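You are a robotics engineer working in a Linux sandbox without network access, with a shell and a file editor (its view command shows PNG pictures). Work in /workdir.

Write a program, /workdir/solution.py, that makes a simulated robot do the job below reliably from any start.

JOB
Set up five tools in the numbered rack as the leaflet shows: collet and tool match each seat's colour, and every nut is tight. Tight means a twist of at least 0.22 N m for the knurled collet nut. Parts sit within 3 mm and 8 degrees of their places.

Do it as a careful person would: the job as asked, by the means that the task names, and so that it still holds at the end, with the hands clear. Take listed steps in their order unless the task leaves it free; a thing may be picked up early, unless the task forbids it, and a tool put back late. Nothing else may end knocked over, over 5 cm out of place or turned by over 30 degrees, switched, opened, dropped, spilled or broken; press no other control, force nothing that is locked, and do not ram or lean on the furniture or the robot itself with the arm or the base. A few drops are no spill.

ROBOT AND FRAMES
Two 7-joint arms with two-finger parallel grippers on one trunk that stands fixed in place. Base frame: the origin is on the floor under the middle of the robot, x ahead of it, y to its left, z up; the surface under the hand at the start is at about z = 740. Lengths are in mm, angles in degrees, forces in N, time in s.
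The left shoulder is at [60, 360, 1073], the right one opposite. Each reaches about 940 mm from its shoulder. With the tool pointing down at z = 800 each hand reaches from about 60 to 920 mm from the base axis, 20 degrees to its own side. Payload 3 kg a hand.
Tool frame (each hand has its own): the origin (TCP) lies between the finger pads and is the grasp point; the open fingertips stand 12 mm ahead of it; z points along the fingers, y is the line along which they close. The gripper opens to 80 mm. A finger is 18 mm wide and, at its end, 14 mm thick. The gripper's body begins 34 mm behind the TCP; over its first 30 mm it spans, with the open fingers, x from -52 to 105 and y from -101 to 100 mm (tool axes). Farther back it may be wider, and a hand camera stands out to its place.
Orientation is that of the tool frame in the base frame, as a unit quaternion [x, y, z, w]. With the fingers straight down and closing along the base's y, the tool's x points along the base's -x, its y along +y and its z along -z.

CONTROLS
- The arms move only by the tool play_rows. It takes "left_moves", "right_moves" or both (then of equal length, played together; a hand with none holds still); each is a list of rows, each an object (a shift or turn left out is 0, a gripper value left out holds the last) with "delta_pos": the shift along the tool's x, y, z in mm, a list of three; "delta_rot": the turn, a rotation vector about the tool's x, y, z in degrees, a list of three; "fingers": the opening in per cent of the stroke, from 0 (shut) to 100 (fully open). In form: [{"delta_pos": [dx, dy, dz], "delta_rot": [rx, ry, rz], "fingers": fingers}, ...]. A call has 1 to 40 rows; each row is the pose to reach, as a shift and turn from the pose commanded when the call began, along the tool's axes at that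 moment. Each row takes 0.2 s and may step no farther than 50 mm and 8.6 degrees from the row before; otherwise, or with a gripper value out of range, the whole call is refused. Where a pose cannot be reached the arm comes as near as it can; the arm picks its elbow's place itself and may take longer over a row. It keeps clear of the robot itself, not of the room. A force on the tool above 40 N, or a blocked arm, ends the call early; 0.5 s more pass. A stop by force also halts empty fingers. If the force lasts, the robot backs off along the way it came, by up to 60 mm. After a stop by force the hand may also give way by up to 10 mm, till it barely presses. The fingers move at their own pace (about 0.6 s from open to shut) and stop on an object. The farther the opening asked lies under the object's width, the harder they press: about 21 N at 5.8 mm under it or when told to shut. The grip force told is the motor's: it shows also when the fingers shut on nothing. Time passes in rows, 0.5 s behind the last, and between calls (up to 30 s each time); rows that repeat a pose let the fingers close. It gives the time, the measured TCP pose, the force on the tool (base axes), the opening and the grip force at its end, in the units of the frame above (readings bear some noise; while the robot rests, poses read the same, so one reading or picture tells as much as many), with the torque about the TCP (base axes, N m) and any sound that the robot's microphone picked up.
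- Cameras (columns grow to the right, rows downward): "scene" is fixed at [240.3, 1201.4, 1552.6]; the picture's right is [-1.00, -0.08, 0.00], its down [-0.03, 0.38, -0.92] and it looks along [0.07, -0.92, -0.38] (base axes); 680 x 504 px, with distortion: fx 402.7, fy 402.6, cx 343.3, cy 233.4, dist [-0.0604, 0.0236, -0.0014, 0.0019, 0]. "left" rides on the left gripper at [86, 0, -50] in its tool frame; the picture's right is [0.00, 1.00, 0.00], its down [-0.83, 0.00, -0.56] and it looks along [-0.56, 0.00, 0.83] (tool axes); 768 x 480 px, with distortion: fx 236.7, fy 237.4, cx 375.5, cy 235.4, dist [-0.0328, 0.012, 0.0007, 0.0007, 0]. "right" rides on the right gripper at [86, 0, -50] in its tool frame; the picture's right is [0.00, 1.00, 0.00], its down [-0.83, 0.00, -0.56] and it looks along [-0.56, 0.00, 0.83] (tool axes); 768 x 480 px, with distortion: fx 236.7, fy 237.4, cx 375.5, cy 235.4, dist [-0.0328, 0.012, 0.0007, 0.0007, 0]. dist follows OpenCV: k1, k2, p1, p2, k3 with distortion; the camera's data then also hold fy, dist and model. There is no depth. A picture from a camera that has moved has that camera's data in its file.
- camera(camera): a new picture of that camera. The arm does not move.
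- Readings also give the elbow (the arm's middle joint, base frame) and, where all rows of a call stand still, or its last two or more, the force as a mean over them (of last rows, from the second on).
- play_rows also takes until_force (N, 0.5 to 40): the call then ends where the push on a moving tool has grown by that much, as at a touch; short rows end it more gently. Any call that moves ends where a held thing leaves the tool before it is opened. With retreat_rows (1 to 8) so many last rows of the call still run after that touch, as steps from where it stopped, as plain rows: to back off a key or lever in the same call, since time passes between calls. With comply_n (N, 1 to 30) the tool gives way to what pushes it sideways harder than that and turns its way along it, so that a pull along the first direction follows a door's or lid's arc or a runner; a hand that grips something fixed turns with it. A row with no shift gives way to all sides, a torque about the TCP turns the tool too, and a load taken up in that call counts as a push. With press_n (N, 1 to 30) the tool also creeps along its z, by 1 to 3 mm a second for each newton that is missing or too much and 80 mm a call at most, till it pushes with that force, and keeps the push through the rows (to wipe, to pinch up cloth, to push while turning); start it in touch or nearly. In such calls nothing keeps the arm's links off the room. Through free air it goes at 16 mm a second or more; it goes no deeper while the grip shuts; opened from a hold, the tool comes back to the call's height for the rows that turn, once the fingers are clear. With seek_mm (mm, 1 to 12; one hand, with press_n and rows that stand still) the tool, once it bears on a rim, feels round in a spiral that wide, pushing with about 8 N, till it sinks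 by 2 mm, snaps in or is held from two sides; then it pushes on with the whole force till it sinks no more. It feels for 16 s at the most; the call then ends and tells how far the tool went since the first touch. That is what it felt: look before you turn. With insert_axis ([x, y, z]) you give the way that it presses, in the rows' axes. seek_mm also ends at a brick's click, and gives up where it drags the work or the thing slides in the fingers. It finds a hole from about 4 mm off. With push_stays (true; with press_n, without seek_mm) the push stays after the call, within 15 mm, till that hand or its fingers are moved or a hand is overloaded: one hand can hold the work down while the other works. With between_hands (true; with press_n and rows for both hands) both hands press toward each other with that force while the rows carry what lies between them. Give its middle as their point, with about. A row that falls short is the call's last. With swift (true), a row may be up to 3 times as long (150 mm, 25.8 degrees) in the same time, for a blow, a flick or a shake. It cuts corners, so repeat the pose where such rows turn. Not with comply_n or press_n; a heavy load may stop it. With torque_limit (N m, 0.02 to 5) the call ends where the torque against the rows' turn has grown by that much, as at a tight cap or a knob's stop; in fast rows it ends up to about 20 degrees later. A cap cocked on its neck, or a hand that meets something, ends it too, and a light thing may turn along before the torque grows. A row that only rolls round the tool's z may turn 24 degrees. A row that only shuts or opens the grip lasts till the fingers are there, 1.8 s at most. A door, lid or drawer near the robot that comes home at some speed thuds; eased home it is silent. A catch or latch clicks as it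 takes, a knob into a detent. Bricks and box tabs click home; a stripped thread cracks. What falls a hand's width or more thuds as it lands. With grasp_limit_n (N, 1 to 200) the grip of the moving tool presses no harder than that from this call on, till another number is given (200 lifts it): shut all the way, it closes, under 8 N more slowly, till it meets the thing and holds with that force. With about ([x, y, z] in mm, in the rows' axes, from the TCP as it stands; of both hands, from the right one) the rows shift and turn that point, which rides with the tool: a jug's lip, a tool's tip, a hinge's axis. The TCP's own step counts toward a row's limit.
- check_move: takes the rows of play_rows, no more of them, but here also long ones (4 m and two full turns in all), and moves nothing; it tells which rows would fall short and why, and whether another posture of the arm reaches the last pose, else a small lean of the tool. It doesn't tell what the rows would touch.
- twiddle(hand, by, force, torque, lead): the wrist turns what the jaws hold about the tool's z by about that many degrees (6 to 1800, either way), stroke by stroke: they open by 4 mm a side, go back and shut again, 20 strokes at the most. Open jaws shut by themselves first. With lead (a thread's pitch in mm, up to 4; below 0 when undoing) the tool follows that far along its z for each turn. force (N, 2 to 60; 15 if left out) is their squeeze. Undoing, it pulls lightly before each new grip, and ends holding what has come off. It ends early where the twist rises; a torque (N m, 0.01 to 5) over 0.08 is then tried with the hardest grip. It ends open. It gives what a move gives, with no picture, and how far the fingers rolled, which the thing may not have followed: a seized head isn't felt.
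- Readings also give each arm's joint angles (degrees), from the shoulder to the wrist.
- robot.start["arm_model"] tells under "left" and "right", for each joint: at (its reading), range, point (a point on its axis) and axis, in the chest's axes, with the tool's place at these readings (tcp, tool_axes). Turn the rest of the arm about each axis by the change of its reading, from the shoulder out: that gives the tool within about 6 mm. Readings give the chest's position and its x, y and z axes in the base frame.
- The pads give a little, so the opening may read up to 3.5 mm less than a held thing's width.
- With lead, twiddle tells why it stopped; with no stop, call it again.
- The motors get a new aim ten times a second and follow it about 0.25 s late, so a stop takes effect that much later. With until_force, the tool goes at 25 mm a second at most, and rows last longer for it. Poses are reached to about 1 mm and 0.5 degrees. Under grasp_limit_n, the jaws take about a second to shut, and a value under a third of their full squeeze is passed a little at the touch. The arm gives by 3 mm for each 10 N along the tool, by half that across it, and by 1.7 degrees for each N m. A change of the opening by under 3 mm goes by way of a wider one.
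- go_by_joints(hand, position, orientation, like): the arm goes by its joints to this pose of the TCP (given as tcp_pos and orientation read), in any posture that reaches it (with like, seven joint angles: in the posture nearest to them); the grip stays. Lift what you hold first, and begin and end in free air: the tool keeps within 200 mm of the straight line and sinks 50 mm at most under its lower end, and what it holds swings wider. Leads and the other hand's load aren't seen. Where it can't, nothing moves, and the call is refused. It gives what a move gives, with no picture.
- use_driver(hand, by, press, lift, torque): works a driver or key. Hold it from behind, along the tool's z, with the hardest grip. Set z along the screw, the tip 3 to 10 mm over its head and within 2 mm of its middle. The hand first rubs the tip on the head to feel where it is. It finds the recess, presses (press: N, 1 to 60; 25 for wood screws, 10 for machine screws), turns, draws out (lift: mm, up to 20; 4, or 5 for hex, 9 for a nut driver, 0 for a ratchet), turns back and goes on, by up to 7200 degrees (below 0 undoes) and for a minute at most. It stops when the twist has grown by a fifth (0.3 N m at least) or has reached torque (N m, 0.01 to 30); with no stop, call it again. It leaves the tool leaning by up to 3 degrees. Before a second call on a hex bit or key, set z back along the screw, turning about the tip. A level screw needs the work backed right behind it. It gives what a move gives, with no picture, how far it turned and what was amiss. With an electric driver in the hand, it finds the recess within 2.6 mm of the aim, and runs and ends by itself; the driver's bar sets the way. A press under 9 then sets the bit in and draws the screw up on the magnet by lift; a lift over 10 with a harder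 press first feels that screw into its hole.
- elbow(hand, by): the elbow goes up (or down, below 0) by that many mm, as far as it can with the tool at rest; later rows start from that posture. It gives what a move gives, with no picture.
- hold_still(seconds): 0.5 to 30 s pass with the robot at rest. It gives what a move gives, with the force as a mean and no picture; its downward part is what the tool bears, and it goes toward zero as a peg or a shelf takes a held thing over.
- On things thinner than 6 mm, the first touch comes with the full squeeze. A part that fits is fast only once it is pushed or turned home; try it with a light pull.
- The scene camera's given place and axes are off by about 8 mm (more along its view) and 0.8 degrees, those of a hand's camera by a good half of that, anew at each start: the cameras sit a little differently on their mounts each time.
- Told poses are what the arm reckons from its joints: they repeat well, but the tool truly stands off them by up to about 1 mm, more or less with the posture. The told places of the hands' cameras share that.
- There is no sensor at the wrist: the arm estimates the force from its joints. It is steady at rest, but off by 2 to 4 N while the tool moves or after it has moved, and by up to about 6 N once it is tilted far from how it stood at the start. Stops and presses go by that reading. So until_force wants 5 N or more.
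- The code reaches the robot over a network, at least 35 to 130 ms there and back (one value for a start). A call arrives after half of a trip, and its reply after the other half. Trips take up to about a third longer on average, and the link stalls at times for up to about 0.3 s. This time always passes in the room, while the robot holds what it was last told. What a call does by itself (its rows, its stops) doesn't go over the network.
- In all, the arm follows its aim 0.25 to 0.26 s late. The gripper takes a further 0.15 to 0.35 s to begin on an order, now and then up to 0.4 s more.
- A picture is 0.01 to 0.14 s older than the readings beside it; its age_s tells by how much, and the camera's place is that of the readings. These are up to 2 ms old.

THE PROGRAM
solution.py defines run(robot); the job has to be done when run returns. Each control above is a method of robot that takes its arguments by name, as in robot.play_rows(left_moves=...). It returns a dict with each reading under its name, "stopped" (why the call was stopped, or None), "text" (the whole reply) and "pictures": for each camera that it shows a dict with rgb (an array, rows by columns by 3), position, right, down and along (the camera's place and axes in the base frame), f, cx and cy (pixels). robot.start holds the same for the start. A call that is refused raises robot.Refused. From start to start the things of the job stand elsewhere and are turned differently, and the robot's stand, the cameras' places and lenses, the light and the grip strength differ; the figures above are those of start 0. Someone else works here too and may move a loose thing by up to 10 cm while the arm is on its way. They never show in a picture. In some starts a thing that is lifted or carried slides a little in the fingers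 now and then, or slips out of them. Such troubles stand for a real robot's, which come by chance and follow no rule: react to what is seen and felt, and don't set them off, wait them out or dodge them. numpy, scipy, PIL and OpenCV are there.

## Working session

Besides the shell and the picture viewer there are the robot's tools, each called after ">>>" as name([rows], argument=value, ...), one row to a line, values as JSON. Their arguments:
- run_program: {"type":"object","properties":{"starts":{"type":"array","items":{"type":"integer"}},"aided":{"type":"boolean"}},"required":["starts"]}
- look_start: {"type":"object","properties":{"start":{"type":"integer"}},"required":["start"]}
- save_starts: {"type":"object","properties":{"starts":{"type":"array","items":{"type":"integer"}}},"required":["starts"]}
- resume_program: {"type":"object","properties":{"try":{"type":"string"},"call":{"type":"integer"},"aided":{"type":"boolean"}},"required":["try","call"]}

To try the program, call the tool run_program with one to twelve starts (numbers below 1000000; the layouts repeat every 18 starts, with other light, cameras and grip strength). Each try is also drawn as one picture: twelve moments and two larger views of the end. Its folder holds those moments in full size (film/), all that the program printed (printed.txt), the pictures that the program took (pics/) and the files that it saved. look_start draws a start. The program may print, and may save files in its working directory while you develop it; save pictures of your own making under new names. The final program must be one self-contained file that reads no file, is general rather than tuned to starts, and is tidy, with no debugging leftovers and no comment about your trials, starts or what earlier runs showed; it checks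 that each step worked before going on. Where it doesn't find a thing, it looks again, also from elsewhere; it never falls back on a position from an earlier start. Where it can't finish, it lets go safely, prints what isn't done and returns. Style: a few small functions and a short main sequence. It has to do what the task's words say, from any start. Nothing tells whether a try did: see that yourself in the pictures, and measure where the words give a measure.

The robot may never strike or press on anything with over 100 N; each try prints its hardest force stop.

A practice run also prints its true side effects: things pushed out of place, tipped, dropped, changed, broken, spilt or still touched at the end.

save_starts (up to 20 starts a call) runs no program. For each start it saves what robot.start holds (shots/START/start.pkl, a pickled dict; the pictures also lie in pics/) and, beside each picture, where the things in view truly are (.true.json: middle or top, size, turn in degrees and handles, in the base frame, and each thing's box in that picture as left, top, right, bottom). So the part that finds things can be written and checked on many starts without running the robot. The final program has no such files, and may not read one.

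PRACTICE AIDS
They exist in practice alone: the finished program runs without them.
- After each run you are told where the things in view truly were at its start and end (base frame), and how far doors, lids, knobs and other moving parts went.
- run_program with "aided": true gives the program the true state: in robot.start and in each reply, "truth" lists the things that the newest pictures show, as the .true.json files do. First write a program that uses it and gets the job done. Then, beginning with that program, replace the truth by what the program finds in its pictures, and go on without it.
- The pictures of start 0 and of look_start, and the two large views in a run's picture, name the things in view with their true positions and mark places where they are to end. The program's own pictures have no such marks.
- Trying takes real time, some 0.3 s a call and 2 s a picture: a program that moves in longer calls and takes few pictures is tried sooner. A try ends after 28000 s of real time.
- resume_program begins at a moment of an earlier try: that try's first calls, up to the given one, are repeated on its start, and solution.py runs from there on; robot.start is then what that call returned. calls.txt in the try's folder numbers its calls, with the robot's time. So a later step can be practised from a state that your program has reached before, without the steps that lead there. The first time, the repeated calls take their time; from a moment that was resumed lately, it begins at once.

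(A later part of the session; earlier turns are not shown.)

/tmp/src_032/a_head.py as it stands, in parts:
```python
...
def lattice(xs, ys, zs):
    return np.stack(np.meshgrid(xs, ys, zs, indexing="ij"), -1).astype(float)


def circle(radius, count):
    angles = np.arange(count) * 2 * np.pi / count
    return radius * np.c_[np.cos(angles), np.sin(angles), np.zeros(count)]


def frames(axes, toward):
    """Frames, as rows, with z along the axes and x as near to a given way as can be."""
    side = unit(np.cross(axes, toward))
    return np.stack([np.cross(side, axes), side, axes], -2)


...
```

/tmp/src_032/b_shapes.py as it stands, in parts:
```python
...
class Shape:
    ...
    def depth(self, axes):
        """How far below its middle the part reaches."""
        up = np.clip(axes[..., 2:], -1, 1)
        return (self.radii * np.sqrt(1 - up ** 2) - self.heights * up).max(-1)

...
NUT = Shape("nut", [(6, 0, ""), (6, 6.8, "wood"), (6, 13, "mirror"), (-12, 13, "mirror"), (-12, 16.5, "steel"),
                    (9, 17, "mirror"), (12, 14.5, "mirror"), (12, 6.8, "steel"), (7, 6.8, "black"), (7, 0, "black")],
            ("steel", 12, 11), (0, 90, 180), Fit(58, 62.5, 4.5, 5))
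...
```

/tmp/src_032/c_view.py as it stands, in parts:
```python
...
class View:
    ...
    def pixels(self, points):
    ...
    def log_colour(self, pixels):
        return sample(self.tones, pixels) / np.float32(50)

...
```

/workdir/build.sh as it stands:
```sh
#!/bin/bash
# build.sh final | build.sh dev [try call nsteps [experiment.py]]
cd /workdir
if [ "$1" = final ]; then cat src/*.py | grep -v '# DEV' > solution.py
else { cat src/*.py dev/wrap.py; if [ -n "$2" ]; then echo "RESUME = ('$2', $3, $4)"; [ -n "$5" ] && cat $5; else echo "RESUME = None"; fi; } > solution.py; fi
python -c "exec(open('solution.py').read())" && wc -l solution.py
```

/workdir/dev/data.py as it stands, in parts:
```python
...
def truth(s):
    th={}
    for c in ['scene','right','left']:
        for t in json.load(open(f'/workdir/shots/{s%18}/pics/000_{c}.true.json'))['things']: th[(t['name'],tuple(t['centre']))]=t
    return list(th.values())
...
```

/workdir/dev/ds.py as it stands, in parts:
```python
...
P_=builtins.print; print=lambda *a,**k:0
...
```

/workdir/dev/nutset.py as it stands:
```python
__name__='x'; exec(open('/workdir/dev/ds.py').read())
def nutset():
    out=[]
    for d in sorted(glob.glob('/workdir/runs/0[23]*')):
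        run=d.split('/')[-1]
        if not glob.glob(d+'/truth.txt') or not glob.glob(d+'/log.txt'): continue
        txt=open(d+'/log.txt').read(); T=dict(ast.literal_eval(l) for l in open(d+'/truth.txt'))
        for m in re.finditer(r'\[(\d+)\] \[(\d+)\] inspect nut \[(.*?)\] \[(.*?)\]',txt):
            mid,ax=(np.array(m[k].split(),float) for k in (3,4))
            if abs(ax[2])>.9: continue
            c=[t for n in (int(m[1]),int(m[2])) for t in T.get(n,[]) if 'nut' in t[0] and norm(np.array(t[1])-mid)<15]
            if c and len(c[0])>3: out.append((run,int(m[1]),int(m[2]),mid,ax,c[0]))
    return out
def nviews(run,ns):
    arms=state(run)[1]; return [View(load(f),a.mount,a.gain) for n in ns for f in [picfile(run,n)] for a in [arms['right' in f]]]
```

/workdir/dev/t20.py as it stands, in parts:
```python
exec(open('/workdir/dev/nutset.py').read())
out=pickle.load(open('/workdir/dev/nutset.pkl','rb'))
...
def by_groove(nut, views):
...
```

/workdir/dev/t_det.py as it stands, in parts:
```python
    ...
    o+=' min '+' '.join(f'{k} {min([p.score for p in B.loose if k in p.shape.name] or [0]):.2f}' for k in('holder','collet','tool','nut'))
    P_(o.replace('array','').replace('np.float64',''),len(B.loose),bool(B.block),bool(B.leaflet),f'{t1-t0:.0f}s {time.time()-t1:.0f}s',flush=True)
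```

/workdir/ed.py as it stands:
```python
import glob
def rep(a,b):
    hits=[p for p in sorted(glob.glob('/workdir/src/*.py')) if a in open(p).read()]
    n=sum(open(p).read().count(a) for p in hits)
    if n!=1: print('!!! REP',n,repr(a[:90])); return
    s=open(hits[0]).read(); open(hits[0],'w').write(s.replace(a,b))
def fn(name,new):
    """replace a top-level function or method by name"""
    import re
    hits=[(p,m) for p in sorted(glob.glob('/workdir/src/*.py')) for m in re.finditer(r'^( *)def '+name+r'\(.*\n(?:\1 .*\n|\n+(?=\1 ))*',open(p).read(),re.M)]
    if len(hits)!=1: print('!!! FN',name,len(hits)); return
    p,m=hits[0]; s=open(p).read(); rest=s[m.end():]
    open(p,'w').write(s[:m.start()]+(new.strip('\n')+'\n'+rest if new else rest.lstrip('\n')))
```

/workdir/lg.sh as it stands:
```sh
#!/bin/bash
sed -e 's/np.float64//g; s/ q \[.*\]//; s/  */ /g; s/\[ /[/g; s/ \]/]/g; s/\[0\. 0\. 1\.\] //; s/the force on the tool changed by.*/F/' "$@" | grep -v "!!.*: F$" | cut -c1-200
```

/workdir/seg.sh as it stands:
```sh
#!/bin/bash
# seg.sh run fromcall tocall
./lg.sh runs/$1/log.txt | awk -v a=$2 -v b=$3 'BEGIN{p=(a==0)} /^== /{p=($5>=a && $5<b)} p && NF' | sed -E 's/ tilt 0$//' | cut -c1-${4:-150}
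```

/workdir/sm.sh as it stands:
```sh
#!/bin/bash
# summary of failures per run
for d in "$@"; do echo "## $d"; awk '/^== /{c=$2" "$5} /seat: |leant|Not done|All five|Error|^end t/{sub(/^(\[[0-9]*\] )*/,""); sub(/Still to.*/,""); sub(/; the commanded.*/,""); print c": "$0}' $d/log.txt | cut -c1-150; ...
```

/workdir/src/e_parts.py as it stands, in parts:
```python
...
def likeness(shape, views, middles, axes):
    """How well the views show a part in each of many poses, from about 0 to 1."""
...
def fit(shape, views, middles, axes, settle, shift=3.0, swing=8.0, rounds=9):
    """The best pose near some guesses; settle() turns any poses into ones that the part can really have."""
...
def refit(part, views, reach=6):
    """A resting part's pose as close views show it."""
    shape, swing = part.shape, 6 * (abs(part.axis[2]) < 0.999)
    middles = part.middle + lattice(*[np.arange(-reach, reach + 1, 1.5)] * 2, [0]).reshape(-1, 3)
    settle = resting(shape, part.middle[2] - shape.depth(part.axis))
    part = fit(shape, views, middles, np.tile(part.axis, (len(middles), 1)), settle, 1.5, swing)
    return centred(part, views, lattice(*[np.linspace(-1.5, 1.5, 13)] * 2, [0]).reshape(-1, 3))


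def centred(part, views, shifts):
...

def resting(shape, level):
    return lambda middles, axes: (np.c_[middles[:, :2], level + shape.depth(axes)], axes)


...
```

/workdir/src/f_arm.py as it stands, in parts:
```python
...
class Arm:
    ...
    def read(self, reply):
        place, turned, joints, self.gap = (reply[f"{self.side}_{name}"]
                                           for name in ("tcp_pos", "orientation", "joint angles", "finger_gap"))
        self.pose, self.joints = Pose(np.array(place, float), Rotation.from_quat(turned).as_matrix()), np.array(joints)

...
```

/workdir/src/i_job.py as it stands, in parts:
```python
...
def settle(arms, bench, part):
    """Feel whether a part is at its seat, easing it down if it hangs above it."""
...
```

View /workdir/v/a.png

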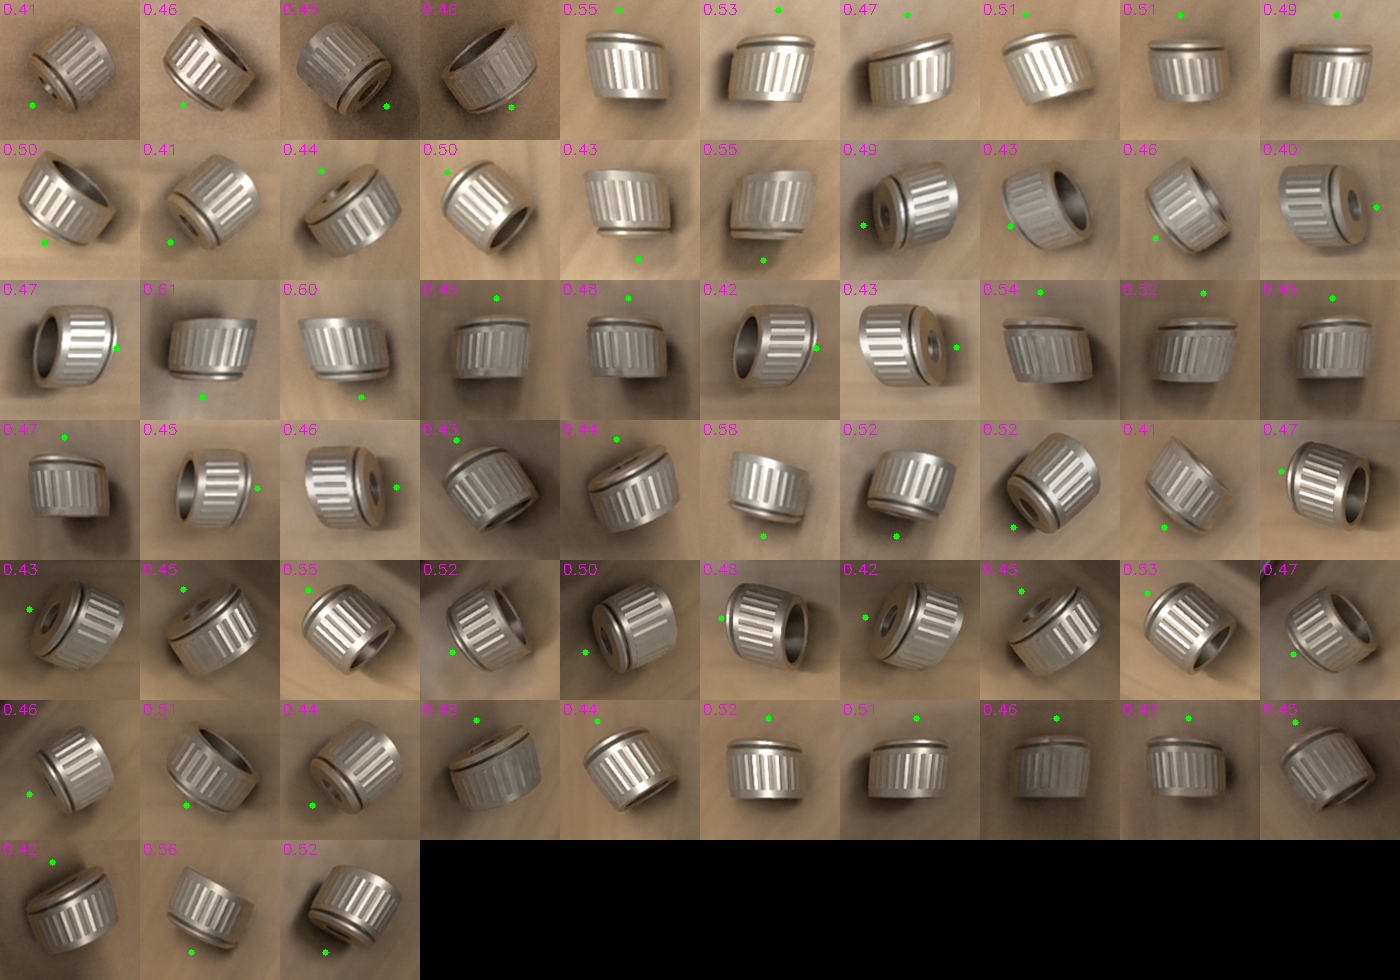

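```bash
cd /workdir && for p in "1.4 7 0.3 0" "1.2 7 0.15 0" "1.2 8 0.15 0" "1.4 8 0.15 0" "1.0 7 0.15 0" "1.4 6 0.15 0" "1.2 7 0.15 0.3" "1.2 7 0.1 0.1"; do python dev/t20.py $p; done
```

```text
['1.4', '7', '0.3', '0'] rms [1.04 1.39 1.97 0.19 0.14 0.24] max [2.28 2.56 3.   0.26 0.22 1.  ] min [0.07 0.03]
['1.2', '7', '0.15', '0'] rms [ 1.41  1.25 15.51  0.09  0.06  0.24] max [ 4.97  2.31 87.    0.14  0.11  0.98] min [0.02 0.  ]
['1.2', '8', '0.15', '0'] rms [1.36 1.34 2.09 0.08 0.06 0.26] max [4.93 2.31 4.   0.13 0.11 1.05] min [0.02 0.  ]
['1.4', '8', '0.15', '0'] rms [1.38 1.24 2.21 0.09 0.06 0.26] max [4.97 3.24 6.   0.13 0.11 1.08] min [0.03 0.01]
['1.0', '7', '0.15', '0'] rms [ 1.68  1.42 22.11  0.08  0.06  0.24] max [ 5.7   2.62 89.    0.14  0.11  0.99] min [0.01 0.  ]
['1.4', '6', '0.15', '0'] rms [1.36 1.2  2.15 0.11 0.07 0.21] max [4.97 2.31 6.   0.15 0.12 0.89] min [0.03 0.  ]
['1.2', '7', '0.15', '0.3'] rms [1.31 1.13 2.26 0.09 0.08 0.24] max [4.97 2.17 6.   0.14 0.15 1.02] min [0.01 0.  ]
['1.2', '7', '0.1', '0.1'] rms [1.33 1.24 2.03 0.06 0.05 0.25] max [4.97 2.31 4.   0.1  0.09 1.07] min [0.01 0.01]
```

```bash
cd /workdir && for p in "1.7 7 0.3 0.3" "1.7 7 0.5 0.5" "2.0 7 0.5 0.5" "1.7 6 0.5 0.5" "1.7 7 0.8 0.5" "1.7 7 0.5 1" ; do python dev/t20.py $p; done
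```

```text
['1.7', '7', '0.3', '0.3'] rms [0.99 1.1  2.09 0.2  0.16 0.25] max [2.09 2.17 6.   0.26 0.27 1.07] min [0.1  0.07]
['1.7', '7', '0.5', '0.5'] rms [1.01 1.26 1.9  0.31 0.26 0.25] max [2.09 2.56 3.   0.4  0.46 1.04] min [0.15 0.09]
['2.0', '7', '0.5', '0.5'] rms [0.96 1.14 1.84 0.31 0.25 0.25] max [2.09 2.43 3.   0.4  0.43 1.06] min [0.15 0.09]
['1.7', '6', '0.5', '0.5'] rms [1.   1.3  1.84 0.34 0.28 0.23] max [2.15 2.67 3.   0.44 0.5  1.02] min [0.19 0.07]
['1.7', '7', '0.8', '0.5'] rms [1.05 1.42 1.9  0.4  0.34 0.25] max [2.28 2.89 3.   0.55 0.59 1.04] min [0.23 0.11]
['1.7', '7', '0.5', '1'] rms [0.98 1.17 1.9  0.31 0.28 0.25] max [2.09 2.56 3.   0.4  0.55 1.06] min [0.15 0.08]
```

```bash
cd /workdir && cat > /tmp/e3.py <<'E'
from ed import *
rep('''    settle = resting(shape, part.middle[2] - shape.depth(part.axis))
    part = fit(shape, views, middles, np.tile(part.axis, (len(middles), 1)), settle, 1.5, swing)
''','''    settle = resting(shape, part.middle[2] - shape.depth(part.axis))
    part = fit(shape, views, middles, np.tile(part.axis, (len(middles), 1)), settle, 1.5, swing)
    if shape is NUT and abs(part.axis[2]) < 0.7:
        return by_groove(part, views, settle)
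''')
rep('''def resting(shape, level):''','''def by_groove(nut, views, settle):
    """The pose of a nut that lies on its side, from the dark groove round its closed end."""
    middles = nut.middle + lattice(*[np.arange(-8, 8.1, 0.8)] * 2, [0]).reshape(-1, 1, 3)
    middles, axes = settle(*(poses.reshape(-1, 3) for poses in np.broadcast_arrays(middles, circle(1, 90))))
    arcs, scores = circle(17, 36)[np.arange(-7, 8)] + np.outer([6.4, 8.3, 10.2], Z)[:, None], 0
    for view in views:
        light = view.log_colour(view.pixels(middles[:, None, None] + arcs @ frames(axes, view.eye - middles)[:, None])).mean(-1)
        scores += (light[:, ::2].min(1) - light[:, 1]).clip(-0.5, 0.5).mean(1) / len(views)
    likely = np.argsort(-scores)[:200]
    best = likely[np.argmax(scores[likely] + likeness(NUT, views, middles[likely], axes[likely]))]
    return replace(nut, middle=middles[best], axis=axes[best])


def resting(shape, level):''')
E
PYTHONPATH=. python /tmp/e3.py
python - <<'E'
exec(open('/workdir/dev/nutset.py').read())
for d in sorted(glob.glob('/workdir/runs/0[23]*')):
    if not glob.glob(d+'/truth.txt'): continue
    S={(t[0],tuple(np.round(np.array(t[1])/4)*4),t[2]) for l in open(d+'/truth.txt') for t in ast.literal_eval(l)[1] if t[2] and t[2]>150 and t[1][2]>830}
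    if S: P_(d,str(S).replace('np.float64','')[:400])
E
cat ep.py; cat dev/drops.py
```

```text
#!/usr/bin/env python
# one line per step that had trouble
import sys,re,itertools
for d in sys.argv[1:]:
    t=open(d+'/log.txt').read(); print('##',d,*re.findall(r'end t.*|All five.*',t))
    segs=re.split(r'\n== ',t)[1:]
    for key,g in itertools.groupby(segs,lambda s:' '.join(s.split()[:2])):
        g=list(g); s='\n'.join(g); ev=[]
        for m in re.finditer(r'seat: (.*)|(leant)|(Not done)|(Error)',s):
            e=m[1] or m[0].upper()
            for k,v in {'slipped':'slip','no hand':'nohand','where it was':'gone','get hold':'miss','met something':'met','go in':'notin','in its place':'absent','too high':'high','tight':'loose','be put there':'cantput','picked up':'nopick','reach':'reach','stopped in':'STOP','not on its':'nonut','not in its seat':'noholder','keys':'keys','look':'nolook'}.items():
                if k in e: e=v; break
            ev.append(e)
        if ev: print(f'{key[4:]} {g[0].split()[3]}:',' '.join(k+(f'*{n}' if (n:=len(list(x)))>1 else '') for k,x in itertools.groupby(ev)))

# ---- practice only: open the fingers on the way, to exercise the recovery
_rng = None; _dropped = {}; _plan = {}
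_play, _take, _persist = Arm.play, take, persist
def take(plan):
    global _rng
    _rng = _rng or np.random.default_rng(int(abs(plan.arm.mount[0]) * 1e6))
    sh = plan.part.shape; key = (sh.name, plan.arm.bench.lacks(sh))
    p = P_HOLDER if sh is HOLDER else 0.1 if key in _dropped else P_SMALL
    _plan.clear()
    if _rng.random() < p: _plan.update(key=key, rows=int(_rng.integers(4, 26)))
    return _take(plan)
def play(self, rows, aim, **limits):
    if self.held and _plan and 'delta_pos' in rows[0]:
        if limits and self.pose.place[2] > 860: _plan.clear()
        elif len(rows) <= _plan['rows']: _plan['rows'] -= len(rows)
        else:
            k = _plan['rows']; _dropped[_plan['key']] = 1; _plan.clear()
            rows = (rows + [rows[-1]] * 3)[:k + 3][:40]; rows = [dict(r, fingers=min((self.gap + 6) / 0.8, 100)) if i >= k else r for i, r in enumerate(rows)]
            self.read(self.robot.play_rows(**{f"{self.side}_moves": rows})); self.aim = self.pose
            print('DROP', self.held.shape.name, self.pose.place); self.lose()
    return _play(self, rows, aim, **limits)
Arm.play = play
_dead = set()
def persist(arms, bench, shape, seat, colour):
    if colour in _dead: return
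    try: _persist(arms, bench, shape, seat, colour)
    except Failed as f: print('Not done (skipped):', f); _dead.add(colour); bench.last_seen = None
_hunt = hunt
def hunt(arms, bench, shape):
    SEEN.clear(); _hunt(arms, bench, shape); w = shape.name.split()
    print('   TRUTH', [(np.round(t['centre']).astype(int).tolist(), t.get('tilt'), t.get('yaw')) for t in SEEN.values() if w[0] in t['name'] and (len(w) == 1 or ('collet' in t['name']) == (w[1] == 'collet')) and t['centre'][2] not in (807, 870)])
```

```bash
cd /workdir && ./build.sh dev && cp -r src /tmp/src_033 && df -h /workdir | tail -1
```

```text
1757 solution.py
/dev/vda        252G   12G   70G  15% /
```

>>> run_program(starts=[100,101,102,103,104,105])

```text
start 100: the program ran to its end; ended at 1493 s after 708 calls; force stops 1, the hardest at 40 N; side effects: none; picture: runs/033_start100/film.png
truly, at the start (base frame, mm): tool holder middle [669.0, 119.0, 760.0], turned -100.0 degrees; red collet middle [731.0, 140.0, 756.0], turned -55.0 degrees; red banded ball mill middle [655.0, -251.0, 781.0], turned -90.0 degrees; tool holder middle [617.0, 260.0, 802.0], turned -60.0 degrees; yellow collet middle [693.0, -65.0, 756.0], turned 171.0 degrees; yellow banded spot drill middle [607.0, -251.0, 781.0], turned -90.0 degrees; tool holder middle [415.0, 338.0, 762.0], turned 150.0 degrees; green collet middle [790.0, -83.0, 756.0], turned -107.0 degrees; green banded chamfer mill middle [703.0, -251.0, 781.0], turned -90.0 degrees; tool holder middle [384.0, 198.0, 762.0], turned 15.0 degrees; blue collet middle [397.0, 7.0, 756.0], turned 172.0 degrees; blue banded twist drill middle [751.0, -251.0, 781.0], turned -90.0 degrees; tool holder middle [829.0, 438.0, 762.0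], turned -43.0 degrees; white collet middle [840.0, -274.0, 756.0], turned -136.0 degrees; white banded end mill middle [559.0, -251.0, 781.0], turned -90.0 degrees; knurled collet nut middle [500.0, -311.0, 752.0], turned -63.0 degrees
truly, at the end (base frame, mm): tool holder middle [580.0, -23.0, 807.0], turned -92.0 degrees; red banded ball mill middle [580.0, 198.0, 883.0], turned -93.0 degrees; tool holder middle [580.0, 125.0, 807.0], turned -92.0 degrees; yellow banded spot drill middle [581.0, 125.0, 883.0], turned -89.0 degrees; tool holder middle [580.0, 51.0, 807.0], turned -92.0 degrees; green banded chamfer mill middle [580.0, 51.0, 883.0], turned -93.0 degrees; tool holder middle [580.0, -98.0, 807.0], turned -92.0 degrees; blue banded twist drill middle [580.0, -23.0, 883.0], turned -91.0 degrees; tool holder middle [580.0, 198.0, 807.0], turned -92.0 degrees; white banded end mill middle [580.0, -98.0, 883.0], turned -92.0 degrees; knurled collet nut middle [580.0, -98.0, 870.0], turned -85.0 degrees; knurled collet nut middle [580.0, 51.0, 870.0], turned -143.0 degrees; knurled collet nut middle [580.0, 125.0, 870.0], turned -100.0 degrees; knurled collet nut middle [580.0, 198.0, 870.0], turned 166.0 degrees; knurled collet nut middle [580.0, -23.0, 870.0], turned 157.0 degrees

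start 101: the program ran to its end; ended at 3689 s after 1820 calls; force stops 0; side effects: none; picture: runs/033_start101/film.png
truly, at the start (base frame, mm): tool holder middle [405.0, 74.0, 762.0], turned 81.0 degrees; red collet middle [756.0, -150.0, 756.0], turned -106.0 degrees; red banded ball mill middle [655.0, -301.0, 781.0], turned -90.0 degrees; tool holder middle [412.0, 151.0, 760.0], turned 164.0 degrees; yellow collet middle [722.0, -450.0, 756.0], turned 33.0 degrees; yellow banded spot drill middle [607.0, -301.0, 781.0], turned -90.0 degrees; tool holder middle [393.0, 293.0, 762.0], turned 108.0 degrees; green collet middle [821.0, -278.0, 756.0], turned 103.0 degrees; green banded chamfer mill middle [703.0, -301.0, 781.0], turned -90.0 degrees; tool holder middle [666.0, -11.0, 762.0], turned 168.0 degrees; blue collet middle [490.0, 33.0, 756.0], turned -32.0 degrees; blue banded twist drill middle [751.0, -301.0, 781.0], turned -90.0 degrees; tool holder middle [624.0, 217.0, 802.0], turned -20.0 degrees; white collet middle [538.0, -213.0, 756.0], turned -129.0 degrees; white banded end mill middle [559.0, -301.0, 781.0], turned -90.0 degrees; knurled collet nut middle [447.0, -78.0, 752.0], turned -174.0 degrees
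truly, at the end (base frame, mm): tool holder middle [580.0, -74.0, 807.0], turned 90.0 degrees; red collet middle [580.0, 148.0, 862.0], turned -107.0 degrees; red banded ball mill middle [580.0, 148.0, 883.0], turned -89.0 degrees; tool holder middle [580.0, -148.0, 807.0], turned -92.0 degrees; yellow collet middle [580.0, 73.0, 862.0], turned 33.0 degrees; yellow banded spot drill middle [580.0, 73.0, 883.0], turned -90.0 degrees; tool holder middle [580.0, 74.0, 807.0], turned -89.0 degrees; green collet middle [580.0, 0.0, 862.0], turned 103.0 degrees; green banded chamfer mill middle [580.0, 0.0, 883.0], turned -90.0 degrees; tool holder middle [580.0, 147.0, 807.0], turned 90.0 degrees; blue collet middle [580.0, -75.0, 862.0], turned -31.0 degrees; blue banded twist drill middle [580.0, -75.0, 883.0], turned -90.0 degrees; tool holder middle [580.0, 0.0, 807.0], turned 91.0 degrees; white collet middle [580.0, -148.0, 862.0], turned -133.0 degrees; white banded end mill middle [580.0, -148.0, 883.0], turned 54.0 degrees; knurled collet nut middle [580.0, -148.0, 870.0], turned 158.0 degrees

start 102: the program ran to its end; ended at 1682 s after 857 calls; force stops 0; side effects: none; picture: runs/033_start102/film.png
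truly, at the start (base frame, mm): tool holder middle [371.0, -26.0, 762.0], turned -124.0 degrees; red collet middle [462.0, -128.0, 756.0], turned 105.0 degrees; red banded ball mill middle [655.0, -351.0, 781.0], turned -90.0 degrees; tool holder middle [431.0, 69.0, 762.0], turned -122.0 degrees; yellow collet middle [878.0, -375.0, 756.0], turned 172.0 degrees; yellow banded spot drill middle [607.0, -351.0, 781.0], turned -90.0 degrees; tool holder middle [688.0, 84.0, 760.0], turned -139.0 degrees; green collet middle [748.0, -227.0, 756.0], turned -50.0 degrees; green banded chamfer mill middle [703.0, -351.0, 781.0], turned -90.0 degrees; tool holder middle [800.0, 110.0, 761.0], turned 3.0 degrees; blue collet middle [672.0, -70.0, 756.0], turned -4.0 degrees; blue banded twist drill middle [751.0, -351.0, 781.0], turned -90.0 degrees; tool holder middle [530.0, 364.0, 762.0], turned -169.0 degrees; white collet middle [666.0, -420.0, 756.0], turned 174.0 degrees; white banded end mill middle [559.0, -351.0, 781.0], turned -90.0 degrees; knurled collet nut middle [316.0, -215.0, 752.0], turned -156.0 degrees
truly, at the end (base frame, mm): tool holder middle [580.0, -124.0, 807.0], turned -92.0 degrees; tool holder middle [580.0, -198.0, 807.0], turned -92.0 degrees; yellow collet middle [580.0, 24.0, 862.0], turned 172.0 degrees; yellow banded spot drill middle [580.0, 25.0, 883.0], turned -93.0 degrees; tool holder middle [580.0, 98.0, 807.0], turned -92.0 degrees; green collet middle [580.0, -50.0, 862.0], turned -54.0 degrees; green banded chamfer mill middle [581.0, -50.0, 883.0], turned -92.0 degrees; tool holder middle [580.0, -50.0, 807.0], turned -92.0 degrees; blue collet middle [580.0, -124.0, 862.0], turned -4.0 degrees; blue banded twist drill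 middle [580.0, -124.0, 883.0], turned -91.0 degrees; tool holder middle [580.0, 24.0, 807.0], turned -92.0 degrees; white banded end mill middle [579.0, -198.0, 883.0], turned -91.0 degrees; knurled collet nut middle [580.0, -124.0, 870.0], turned 6.0 degrees; knurled collet nut middle [580.0, 24.0, 870.0], turned 9.0 degrees; knurled collet nut middle [580.0, -50.0, 870.0], turned -43.0 degrees; knurled collet nut middle [580.0, -198.0, 870.0], turned 102.0 degrees

start 103: the program ran to its end; ended at 1552 s after 731 calls; force stops 0; side effects: none; picture: runs/033_start103/film.png
truly, at the start (base frame, mm): tool holder middle [684.0, 302.0, 760.0], turned 0.0 degrees; red collet middle [722.0, 80.0, 756.0], turned 77.0 degrees; red banded ball mill middle [655.0, -201.0, 781.0], turned -90.0 degrees; tool holder middle [868.0, 418.0, 762.0], turned 44.0 degrees; yellow collet middle [725.0, -60.0, 756.0], turned 134.0 degrees; yellow banded spot drill middle [607.0, -201.0, 781.0], turned -90.0 degrees; tool holder middle [373.0, 350.0, 762.0], turned -9.0 degrees; green collet middle [501.0, 90.0, 756.0], turned 67.0 degrees; green banded chamfer mill middle [703.0, -201.0, 781.0], turned -90.0 degrees; tool holder middle [711.0, 211.0, 762.0], turned -168.0 degrees; blue collet middle [494.0, -16.0, 756.0], turned 130.0 degrees; blue banded twist drill middle [751.0, -201.0, 781.0], turned -90.0 degrees; tool holder middle [483.0, 279.0, 762.0], turned 93.0 degrees; white collet middle [524.0, -224.0, 756.0], turned 159.0 degrees; white banded end mill middle [559.0, -201.0, 781.0], turned -90.0 degrees; knurled collet nut middle [835.0, -211.0, 752.0], turned -95.0 degrees
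truly, at the end (base frame, mm): tool holder middle [580.0, 174.0, 807.0], turned -92.0 degrees; red banded ball mill middle [580.0, 248.0, 883.0], turned -92.0 degrees; tool holder middle [580.0, 26.0, 807.0], turned -92.0 degrees; yellow banded spot drill middle [580.0, 174.0, 883.0], turned -91.0 degrees; tool holder middle [580.0, -47.0, 807.0], turned -92.0 degrees; green banded chamfer mill middle [580.0, 100.0, 883.0], turned -89.0 degrees; tool holder middle [580.0, 248.0, 807.0], turned -92.0 degrees; blue collet middle [580.0, 26.0, 862.0], turned 131.0 degrees; blue banded twist drill middle [580.0, 26.0, 883.0], turned -91.0 degrees; tool holder middle [580.0, 100.0, 807.0], turned -92.0 degrees; white collet middle [580.0, -47.0, 862.0], turned 157.0 degrees; white banded end mill middle [580.0, -47.0, 883.0], turned -92.0 degrees; knurled collet nut middle [580.0, 174.0, 870.0], turned -90.0 degrees; knurled collet nut middle [580.0, -47.0, 870.0], turned 24.0 degrees; knurled collet nut middle [580.0, 248.0, 870.0], turned 134.0 degrees; knurled collet nut middle [580.0, 100.0, 870.0], turned -35.0 degrees

start 104: the program ran to its end; ended at 3625 s after 1612 calls; force stops 0; side effects: none; picture: runs/033_start104/film.png
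truly, at the start (base frame, mm): tool holder middle [730.0, 176.0, 760.0], turned -4.0 degrees; red collet middle [807.0, -219.0, 756.0], turned 15.0 degrees; red banded ball mill middle [655.0, -251.0, 781.0], turned -90.0 degrees; tool holder middle [446.0, 150.0, 762.0], turned 5.0 degrees; yellow collet middle [691.0, 87.0, 756.0], turned -178.0 degrees; yellow banded spot drill middle [607.0, -251.0, 781.0], turned -90.0 degrees; tool holder middle [822.0, 362.0, 762.0], turned 77.0 degrees; green collet middle [884.0, -327.0, 756.0], turned -83.0 degrees; green banded chamfer mill middle [703.0, -251.0, 781.0], turned -90.0 degrees; tool holder middle [449.0, 450.0, 762.0], turned 113.0 degrees; blue collet middle [457.0, -420.0, 756.0], turned -133.0 degrees; blue banded twist drill middle [751.0, -251.0, 781.0], turned -90.0 degrees; tool holder middle [412.0, 258.0, 762.0], turned 80.0 degrees; white collet middle [442.0, -370.0, 756.0], turned -167.0 degrees; white banded end mill middle [559.0, -251.0, 781.0], turned -90.0 degrees; knurled collet nut middle [422.0, -304.0, 752.0], turned 111.0 degrees
truly, at the end (base frame, mm): tool holder middle [580.0, 50.0, 807.0], turned -92.0 degrees; red collet middle [580.0, 198.0, 862.0], turned -18.0 degrees; red banded ball mill middle [580.0, 197.0, 883.0], turned -89.0 degrees; tool holder middle [580.0, 124.0, 807.0], turned -90.0 degrees; yellow collet middle [580.0, 124.0, 862.0], turned -180.0 degrees; yellow banded spot drill middle [580.0, 123.0, 883.0], turned -90.0 degrees; tool holder middle [580.0, 198.0, 807.0], turned -90.0 degrees; green banded chamfer mill middle [580.0, 49.0, 883.0], turned 7.0 degrees; tool holder middle [580.0, -98.0, 807.0], turned 88.0 degrees; blue banded twist drill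 middle [580.0, -24.0, 883.0], turned -92.0 degrees; tool holder middle [580.0, -24.0, 807.0], turned 88.0 degrees; white banded end mill middle [580.0, -98.0, 883.0], turned -88.0 degrees; knurled collet nut middle [580.0, 50.0, 870.0], turned 76.0 degrees; knurled collet nut middle [365.0, -182.0, 752.0], turned -67.0 degrees; knurled collet nut middle [580.0, -24.0, 870.0], turned -89.0 degrees; knurled collet nut middle [906.0, -249.0, 752.0], turned 115.0 degrees

start 105: the program ran to its end; ended at 1944 s after 1008 calls; force stops 0; side effects: none; picture: runs/033_start105/film.png
truly, at the start (base frame, mm): tool holder middle [859.0, 349.0, 760.0], turned -78.0 degrees; red collet middle [755.0, -423.0, 756.0], turned 60.0 degrees; red banded ball mill middle [705.0, -301.0, 781.0], turned -90.0 degrees; tool holder middle [513.0, 337.0, 762.0], turned 1.0 degrees; yellow collet middle [836.0, -193.0, 756.0], turned 48.0 degrees; yellow banded spot drill middle [657.0, -301.0, 781.0], turned -90.0 degrees; tool holder middle [804.0, 104.0, 762.0], turned -72.0 degrees; green collet middle [540.0, -23.0, 756.0], turned 23.0 degrees; green banded chamfer mill middle [753.0, -301.0, 781.0], turned -90.0 degrees; tool holder middle [558.0, 215.0, 762.0], turned -66.0 degrees; blue collet middle [729.0, -20.0, 756.0], turned -123.0 degrees; blue banded twist drill middle [801.0, -301.0, 781.0], turned -90.0 degrees; tool holder middle [540.0, 142.0, 762.0], turned -177.0 degrees; white collet middle [488.0, 52.0, 756.0], turned 55.0 degrees; white banded end mill middle [609.0, -301.0, 781.0], turned -90.0 degrees; knurled collet nut middle [474.0, -178.0, 752.0], turned 101.0 degrees
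truly, at the end (base frame, mm): tool holder middle [630.0, -74.0, 807.0], turned -90.0 degrees; red collet middle [630.0, 148.0, 862.0], turned 62.0 degrees; red banded ball mill middle [549.0, 146.0, 777.0], turned -103.0 degrees; tool holder middle [630.0, 148.0, 807.0], turned -88.0 degrees; yellow collet middle [630.0, 74.0, 862.0], turned 45.0 degrees; tool holder middle [630.0, -1.0, 807.0], turned -88.0 degrees; green collet middle [630.0, -1.0, 862.0], turned 7.0 degrees; green banded chamfer mill middle [630.0, -1.0, 883.0], turned -90.0 degrees; tool holder middle [630.0, 74.0, 807.0], turned -91.0 degrees; blue collet middle [630.0, -75.0, 862.0], turned -29.0 degrees; blue banded twist drill middle [630.0, -75.0, 883.0], turned -90.0 degrees; tool holder middle [630.0, -149.0, 807.0], turned -89.0 degrees; white collet middle [630.0, -149.0, 862.0], turned 56.0 degrees; white banded end mill middle [630.0, -149.0, 883.0], turned -89.0 degrees; knurled collet nut middle [474.0, -178.0, 752.0], turned 101.0 degrees; knurled collet nut middle [427.0, -104.0, 752.0], turned -110.0 degrees
```

```bash
cd /workdir; ./ep.py runs/033_*; ./sm.sh runs/033_start101 runs/033_start104 runs/033_start105 runs/033_start100
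```

```text
## runs/033_start100 All five tools are set up and their nuts are tight. end t 1493 real 2048 cpu 92
holder green 115: slip
## runs/033_start101 end t 3689 real 3634 cpu 103
holder green 112: slip
holder yellow 181: slip
holder red 233: gone slip
nut white 518: loose*10 ERROR*2
## runs/033_start102 All five tools are set up and their nuts are tight. end t 1682 real 2210 cpu 100
holder white 54: reach
holder blue 100: slip
## runs/033_start103 All five tools are set up and their nuts are tight. end t 1552 real 2051 cpu 93
## runs/033_start104 end t 3625 real 3701 cpu 93
holder yellow 145: slip
collet blue 276: slip
nut green 696: loose*7 ERROR*2
## runs/033_start105 end t 1944 real 2240 cpu 253
collet blue 288: slip
collet green 382: miss
tool red 532: slip nopick*2 NOT DONE
## runs/033_start101
fit_holder 112: green seat: the holder slipped out of the fingers
fit_holder 181: yellow seat: the holder slipped out of the fingers
fit_holder 233: red seat: the holder is not where it was seen
fit_holder 255: red seat: the holder slipped out of the fingers
fit_nut 518: white seat: the nut does not come home tight
fit_nut 659: white seat: the nut does not come home tight
fit_nut 788: white seat: the nut does not come home tight
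fit_nut 917: white seat: the nut does not come home tight
fit_nut 1046: white seat: the nut does not come home tight
fit_nut 1175: white seat: the nut does not come home tight
fit_nut 1304: white seat: the nut does not come home tight
fit_nut 1433: white seat: the nut does not come home tight
fit_nut 1562: white seat: the nut does not come home tight
fit_nut 1691: white seat: the nut does not come home tight
fit_nut 1820:     if r.t > T_MAX: raise SystemError('time cap')
fit_nut 1820: SystemError: time cap
fit_nut 1820: end t 3689 real 3634 cpu 103
## runs/033_start104
fit_holder 145: yellow seat: the holder slipped out of the fingers
fit_collet 276: blue seat: the blue collet slipped out of the fingers
fit_nut 696: green seat: the nut does not come home tight
fit_nut 838: green seat: the nut does not come home tight
fit_nut 967: green seat: the nut does not come home tight
fit_nut 1096: green seat: the nut does not come home tight
fit_nut 1225: green seat: the nut does not come home tight
fit_nut 1354: green seat: the nut does not come home tight
fit_nut 1483: green seat: the nut does not come home tight
fit_nut 1612:     if r.t > T_MAX: raise SystemError('time cap')
fit_nut 1612: SystemError: time cap
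fit_nut 1612: end t 3625 real 3701 cpu 93
## runs/033_start105
fit_collet 288: blue seat: the blue collet slipped out of the fingers
fit_collet 382: green seat: the fingers did not get hold of the green collet
fit_tool 532: red seat: the red tool slipped out of the fingers
fit_tool 544: red seat: no red tool could be picked up
fit_tool 786: red seat: no red tool could be picked up
fit_tool 786: Not done: no red tool could be picked up. 
fit_tool 786: end t 1944 real 2240 cpu 253
## runs/033_start100
fit_holder 115: green seat: the holder slipped out of the fingers
fit_nut 649: All five tools are set up and their nuts are tight.
fit_nut 649: end t 1493 real 2048 cpu 92
```

```bash
cd /workdir && ./seg.sh 033_start101 518 700 130 | cut -c1-120 | head -45; for s in 100 102 103 104; do echo $s; grep -E 'stroke|^top|== fit_nut' runs/033_start$s/log.txt | awk '/== /{printf "\n"; p=1} p&&/stroke/{printf "%s%s ", $5, (/torque/?"T":"")} p&&/top/{printf "top%s ", $NF}' | cut -c1-200; echo; done
```

```text
== fit_nut white call 518 t 993 real 1439
[520] [522] inspect nut [446.98 -77.89 752.] 0.74 moved [0.13 -0.36 0.] 
take nut left width 33+11 gap 33.0 lean 0 skew 0.00 cost 0.4 off [-0.12 -0.71 1.1] z [0. 0. -1.]
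insert nut nudge [0. 0. 0.] off [0.24 0.4 0.1] gap 32.5
stroke gap 32.8 turned 280 off [0.16 -0.1 -0.8] 
stroke gap 32.8 turned 280 off [0.06 0.3 -2.1] 
stroke gap 32.3 turned 280 off [-0.24 -0.7 -0.3] 
stroke gap 32.8 turned 280 off [-0.04 0. -0.3] 
stroke gap 31.9 turned 280 off [-0.04 -0.5 0.7] 
stroke gap 31.9 turned 279 off [0.06 -0.5 0.5] 
stroke gap 31.9 turned 69 off [0.16 0. 0.5] stopped in row 8 (right hand): the torque grew by the amount asked; the comm
stroke gap 32.1 turned 280 off [0.06 0.1 0.6] 
stroke gap 32.8 turned 42 off [0.06 0.3 -0.3] stopped in row 5 (right hand): the torque grew by the amount asked; the co
stroke gap 32.3 turned 280 off [0.26 0.1 0.5] 
stroke gap 31.5 turned 280 off [0.16 -0.4 1.1] 
stroke gap 31.9 turned 134 off [-0.44 -0.3 0.6] stopped in row 12 (right hand): the torque grew by the amount asked; the
stroke gap 32.8 turned 142 off [-0.14 0.2 0.] stopped in row 14 (right hand): the torque grew by the amount asked; the c
stroke gap 32.1 turned 280 off [0.36 -0.7 0.6] 
stroke gap 31.7 turned 103 off [0.16 -0.5 0.6] stopped in row 10 (right hand): the torque grew by the amount asked; the 
stroke gap 32.3 turned 212 off [-0.84 0.3 0.6] stopped in row 20 (right hand): the torque grew by the amount asked; the 
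stroke gap 32.3 turned 50 off [0.96 -0.4 -0.4] stopped in row 5 (right hand): the torque grew by the amount asked; the c
stroke gap 31.9 turned 268 off [0.46 0.1 0.7] stopped in row 24 (right hand): the torque grew by the amount asked; the c
stroke gap 33.0 turned 51 off [0.36 0.5 -0.5] stopped in row 6 (right hand): the torque grew by the amount asked; the co
stroke gap 33.0 turned 63 off [0.06 0.4 -0.4] stopped in row 7 (right hand): the torque grew by the amount asked; the co
stroke gap 31.9 turned 152 off [-0.44 -0.1 0.5] stopped in row 15 (right hand): the torque grew by the amount asked; the
stroke gap 32.1 turned 57 off [0.16 0.3 0.5] stopped in row 7 (right hand): the torque grew by the amount asked; the com
stroke gap 32.1 turned 153 off [-0.34 -0.5 0.7] stopped in row 15 (right hand): the torque grew by the amount asked; the
stroke gap 32.8 turned 237 off [0.16 0.1 -0.7] stopped in row 21 (right hand): the torque grew by the amount asked; the 
white seat: the nut does not come home tight
== fit_nut white call 659 t 1305 real 1782
top [0.26 0.6 0.3]
stroke gap 32.3 turned 25 off [-0.54 0.5 -0.6] stopped in row 3 (right hand): the torque grew by the amount asked; the c
stroke gap 32.3 turned 218 off [0.16 0.2 0.4] stopped in row 21 (right hand): the torque grew by the amount asked; the c
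stroke gap 32.3 turned 122 off [-0.14 0. 0.7] stopped in row 11 (right hand): the torque grew by the amount asked; the c
stroke gap 33.0 turned 31 off [0.16 0.2 -0.6] stopped in row 4 (right hand): the torque grew by the amount asked; the co
stroke gap 32.1 turned 37 off [0.16 0.3 0.4] stopped in row 5 (right hand): the torque grew by the amount asked; the com
stroke gap 31.9 turned 35 off [-0.24 0.1 0.7] stopped in row 5 (right hand): the torque grew by the amount asked; the co
stroke gap 32.8 turned 34 off [-0.04 0.5 -0.5] stopped in row 5 (right hand): the torque grew by the amount asked; the c
stroke gap 31.9 turned 36 off [-0.34 0.4 0.4] stopped in row 5 (right hand): the torque grew by the amount asked; the co
stroke gap 31.7 turned 34 off [-0.64 0.3 0.4] stopped in row 5 (right hand): the torque grew by the amount asked; the co
stroke gap 31.9 turned 98 off [0.16 0.1 0.5] stopped in row 9 (right hand): the torque grew by the amount asked; the com
stroke gap 32.1 turned 155 off [-0.04 0.3 0.6] stopped in row 15 (right hand): the torque grew by the amount asked; the 
stroke gap 31.9 turned 92 off [0.06 0.3 0.5] stopped in row 10 (right hand): the torque grew by the amount asked; the co
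stroke gap 31.9 turned 94 off [0.16 0.3 0.8] stopped in row 10 (right hand): the torque grew by the amount asked; the co
stroke gap 31.9 turned 95 off [0.46 0. 0.7] stopped in row 10 (right hand): the torque grew by the amount asked; the com
100

279 280 280 278T top-183.8] 9T top68.1] 7T top87.6] top] 
280 280 280 247T top64.2] 10T top-155.6] 6T top-177.5] top] 
280 280 280 257T top74.8] 7T top-158.4] 11T top-173.8] top] 
280 280 280 259T top76.1] 10T top-156.7] 5T top-178.8] top] 
280 280 280 268T top-173.7] 5T top64.8] 8T top86.2] top] 

102

280 185T top4.5] 280 280 58T top-114.4] 10T top] 12T top-172.6] top] 
100T top-79.4] 62T top-118.8] 280 234T top51.3] 280 12T top-152.1] 126T top] 8T top-166.4] 14T top-170.7] top] 
280 280 33T top-131.3] 37T top-146.5] 33T top-151.7] 280 151T top-25.4] 14T top-157.9] 2T top-181.1] top] 
280 280 280 261T top78.3] 4T top-161.6] 17T top-167.7] top] 
111T top-69.3] 139T top-48.4] 92T top-90.1] 26T top-154.8] 280 59T top-110.7] 87T top-99.2] 280 26T top-141.4] 20T top-164.1] 25T top-160.1] top] 

103

280 280 280 251T top-157.8] 11T top64.4] 8T top84.5] top] 
280 280 280 263T top78.8] 25T top-141.2] 16T top-166.8] top] 
280 280 280 269T top84.1] 7T top-157.7] 7T top-176.4] top] 
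280 280 280 258T top-165.3] 7T top65.3] 19T top74.4] top] 
280 280 280 255T top] 19T top52.9] 15T top77.7] top] 

104

280 280 280 280 14T top59.9] 130T top-27.2] 88T top3.8] 212T top-107.4] 174T top-81.5] 54T top31.4] 35T top57.4] 17T top] 40T top56.7] 36T top] 39T top56.8] 8T top85.2] 42T top55.1] 35T top59.8] 102T 
280 280 280 280 53T top22.4] 10T top80.4] 18T top77.1] top] 
280 280 280 280 58T top-109.8] 84T top] 104T top-83.4] 101T top-83.6] 280 149T top-26.5] 279 150T top-26.1] 280 123T top-50.6] 41T top] 280 280 280 280 280 125T top-47.4] 194T top4.5] 280 242T top59.3
top] 161T top-22.9] 226T top35.6] 279 35T top-130.9] 280 280 185T top6.8] 163T top-19.8] 255T top63.5] 279 280 280 280 280 276T top91.4] 280 279 280 280 280 280 279 280 280 
top] 45T top-129.7] 280 280 280 280 279 280 280 280 279 280 280 280 280 279T top94.3] 279 280 280 280 280 280 280 279 280 
top] 281 280 280 280 280 280 279 279 280 279 279 280T top94.6] 280 280 279 278T top] 280 250T top67.6] 280 279 280T top94.7] 279 280 40T top-125.6] 
top] 280 280 161T top-15.3] 280 280 71T top-97.6] 280 44T top-122.7] 155T top-38.4] 53T top-124.2] 280 280 280 42T top-123.7] 152T top-41.3] 280 165T top-11.5] 280 103T top-68.4] 87T top-94.9] 280 138
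top] 280 280 280 280 280 17T top] 34T top-150.5] 280 280 280 162T top-13.8] 230T top40.3] 194T top11.3] 280 280 44T top-122.1] 151T top-41.4] 280 280 280 280 280 280 280 
top] 143T top-40.1] 280 75T top-94.6] 280 280 280 280 280 280 43T top-122.6] 280 133T top-42.2] 280 280 45T top-121.2] 280 280 280 280 134T top-38.9] 173T top-14.3] 51T top-124.2] 280 280 
```

```bash
cd /workdir && for s in 100 101 102 104 105; do echo "#### $s"; ./lg.sh runs/033_start$s/log.txt | grep -B4 'seat: .*slipped' | grep -v '^==' | cut -c1-200; done; cat runs/033_start104/printed.txt | head; ls runs/033_start104 | grep -v state; cat dev/e12.py
```

```text
#### 100
[117] [119] inspect holder [828.17 438.82 762.89] [0.74 -0.67 0.02] 0.74 moved [0.79 0.54 0.] 
take holder left width 18+11 gap 17.7 lean 180 skew 1.00 cost 4.6 off [0.07 -1.09 0.08] z [0.12 0.13 -0.98]
 !! [126] play_rows {'stopped': 'stopped in row 11 (left hand): the held thing left the tool; the commanded pose is now the', 'heard': 'thud'}
green seat: the holder slipped out of the fingers
#### 101
[115] [117] inspect holder [392.76 292.53 762.95] [-0.33 0.94 0.01] 0.71 moved [-0.69 -1.07 0.17] 
take holder left width 24+11 gap 24.6 lean -40 skew 0.00 cost 6.4 off [0.26 -0.25 0.04] z [0.15 -0.76 -0.64]
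 !! [123] play_rows {'stopped': 'stopped in row 11 (left hand): the held thing left the tool; the commanded pose is now the'}
green seat: the holder slipped out of the fingers
--
[183] [185] inspect holder [422.56 132.69 762.87] [-0.72 -0.7 0.02] 0.70 moved [-1.44 0.69 -0.13] 
take holder left width 24+11 gap 24.8 lean -50 skew 0.00 cost 3.6 off [0.02 -0.15 -0.06] z [0.45 0.44 -0.78]
 !! [191] play_rows {'stopped': 'stopped in row 12 (left hand): the held thing left the tool; the commanded pose is now the'}
yellow seat: the holder slipped out of the fingers
--
[257] [259] [261] [263] [265] [267] hint holder [388.22 97.45 760.56] [0.11 0.96 0.26] 0.82 0.82 
[269] [271] inspect holder [387.37 96.31 760.5] [0.11 0.96 0.26] 0.68 moved [-0.85 -1.14 -0.06] 
take holder left width 24+11 gap 25.0 lean -10 skew 0.00 cost 2.3 off [0.28 0.22 0.08] z [-0.1 -0.9 -0.43]
 !! [277] play_rows {'stopped': 'stopped in row 16 (left hand): the held thing left the tool; the commanded pose is now the'}
red seat: the holder slipped out of the fingers
#### 102
[102] [104] inspect holder [688.27 85.04 760.53] [-0.73 -0.64 0.26] 0.75 moved [0.8 1.25 0.09] 
take holder right width 18+11 gap 17.6 lean 180 skew 1.00 cost 3.6 off [-0.12 0.31 -1.3] z [-0. 0. -1.]
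 !! [110] play_rows {'stopped': 'stopped in row 4 (right hand): the held thing left the tool; the commanded pose is now the'}
blue seat: the holder slipped out of the fingers
#### 104
take holder left width 18+11 gap 17.9 lean -0 skew -1.00 cost 4.2 off [-0.36 0.54 -0.1] z [0.02 -0.17 -0.98]
[163] [165] inspect holder [823.06 360.56 762.95] [0.24 0.97 0.01] 0.73 moved [1.5 0.53 -0.42] 
take holder left width 18+11 gap 17.9 lean -0 skew -1.00 cost 4.5 off [-0.53 0.93 -0.3] z [0. 0. -1.]
 !! [172] play_rows {'stopped': 'stopped in row 18 (left hand): the held thing left the tool; the commanded pose is now the'}
yellow seat: the holder slipped out of the fingers
--
[278] [280] inspect blue collet [457.22 -420.95 756.] 0.83 moved [-0.26 0.61 0.] 
take blue collet right width 18+11 gap 17.9 lean 0 skew 0.00 cost 0.6 off [0.32 -0.25 0.] z [0. 0. -1.]
 !! [287] play_rows {'stopped': 'stopped in row 8 (right hand): the held thing left the tool; the commanded pose is now the'}
blue seat: the blue collet slipped out of the fingers
#### 105
[290] [292] inspect blue collet [728.94 -20.51 756.] 0.84 moved [0.12 0.59 0.] 
take blue collet right width 18+11 gap 17.8 lean 0 skew 0.00 cost 0.2 off [0.85 0.45 -0.4] z [0. 0. -1.]
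 !! [299] play_rows {'stopped': 'stopped in row 9 (right hand): the held thing left the tool; the commanded pose is now the'}
blue seat: the blue collet slipped out of the fingers
--
[534] [536] inspect red tool [704.55 -301.58 781.5] 0.71 moved [-0.05 -0.68 0.] 
take red tool right width 8+11 gap 7.0 lean 0 skew 0.00 cost 0.2 off [-0.05 -0.02 -0.3] z [0. 0. -1.]
 !! [543] play_rows {'stopped': 'stopped in row 28 (right hand): the held thing left the tool; the commanded pose is now th'}
red seat: the red tool slipped out of the fingers
calls.txt
film
film.png
log.txt
pics
printed.txt
solution.py
truth.txt
def run(robot):
    L,R=hands(robot)
    np.set_printoptions(precision=1)
    def e(): return (L.p-L.cp).round(1)
    def re(): return np.degrees(Rot.from_matrix(L.R@L.cR.T).as_rotvec())
    for P in ([600,200,960],[630,-50,960]):
      P=np.array(P,float)
      for rep in range(3):
        L.move(P+[40*rep,30,50],down(0)); L.move(P); o=[e()]; r=[re()]
        for k in range(1,7): L.move(P-Z*k*(4,4,1.2)[rep],step=2); o.append(e()); r.append(re())
        print(*o); print('     rot',*r)
    L.move([1100,200,960]); sh(L,'far'); L.sync(); L.move([700,200,960]); sh(L,'back'); print(re())
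    print({k:v for k,v in robot.check_move(left_moves=[{'delta_pos':[-400,0,0]}]).items() if k not in('pictures',) and not k.startswith(('left_','right_'))})
```

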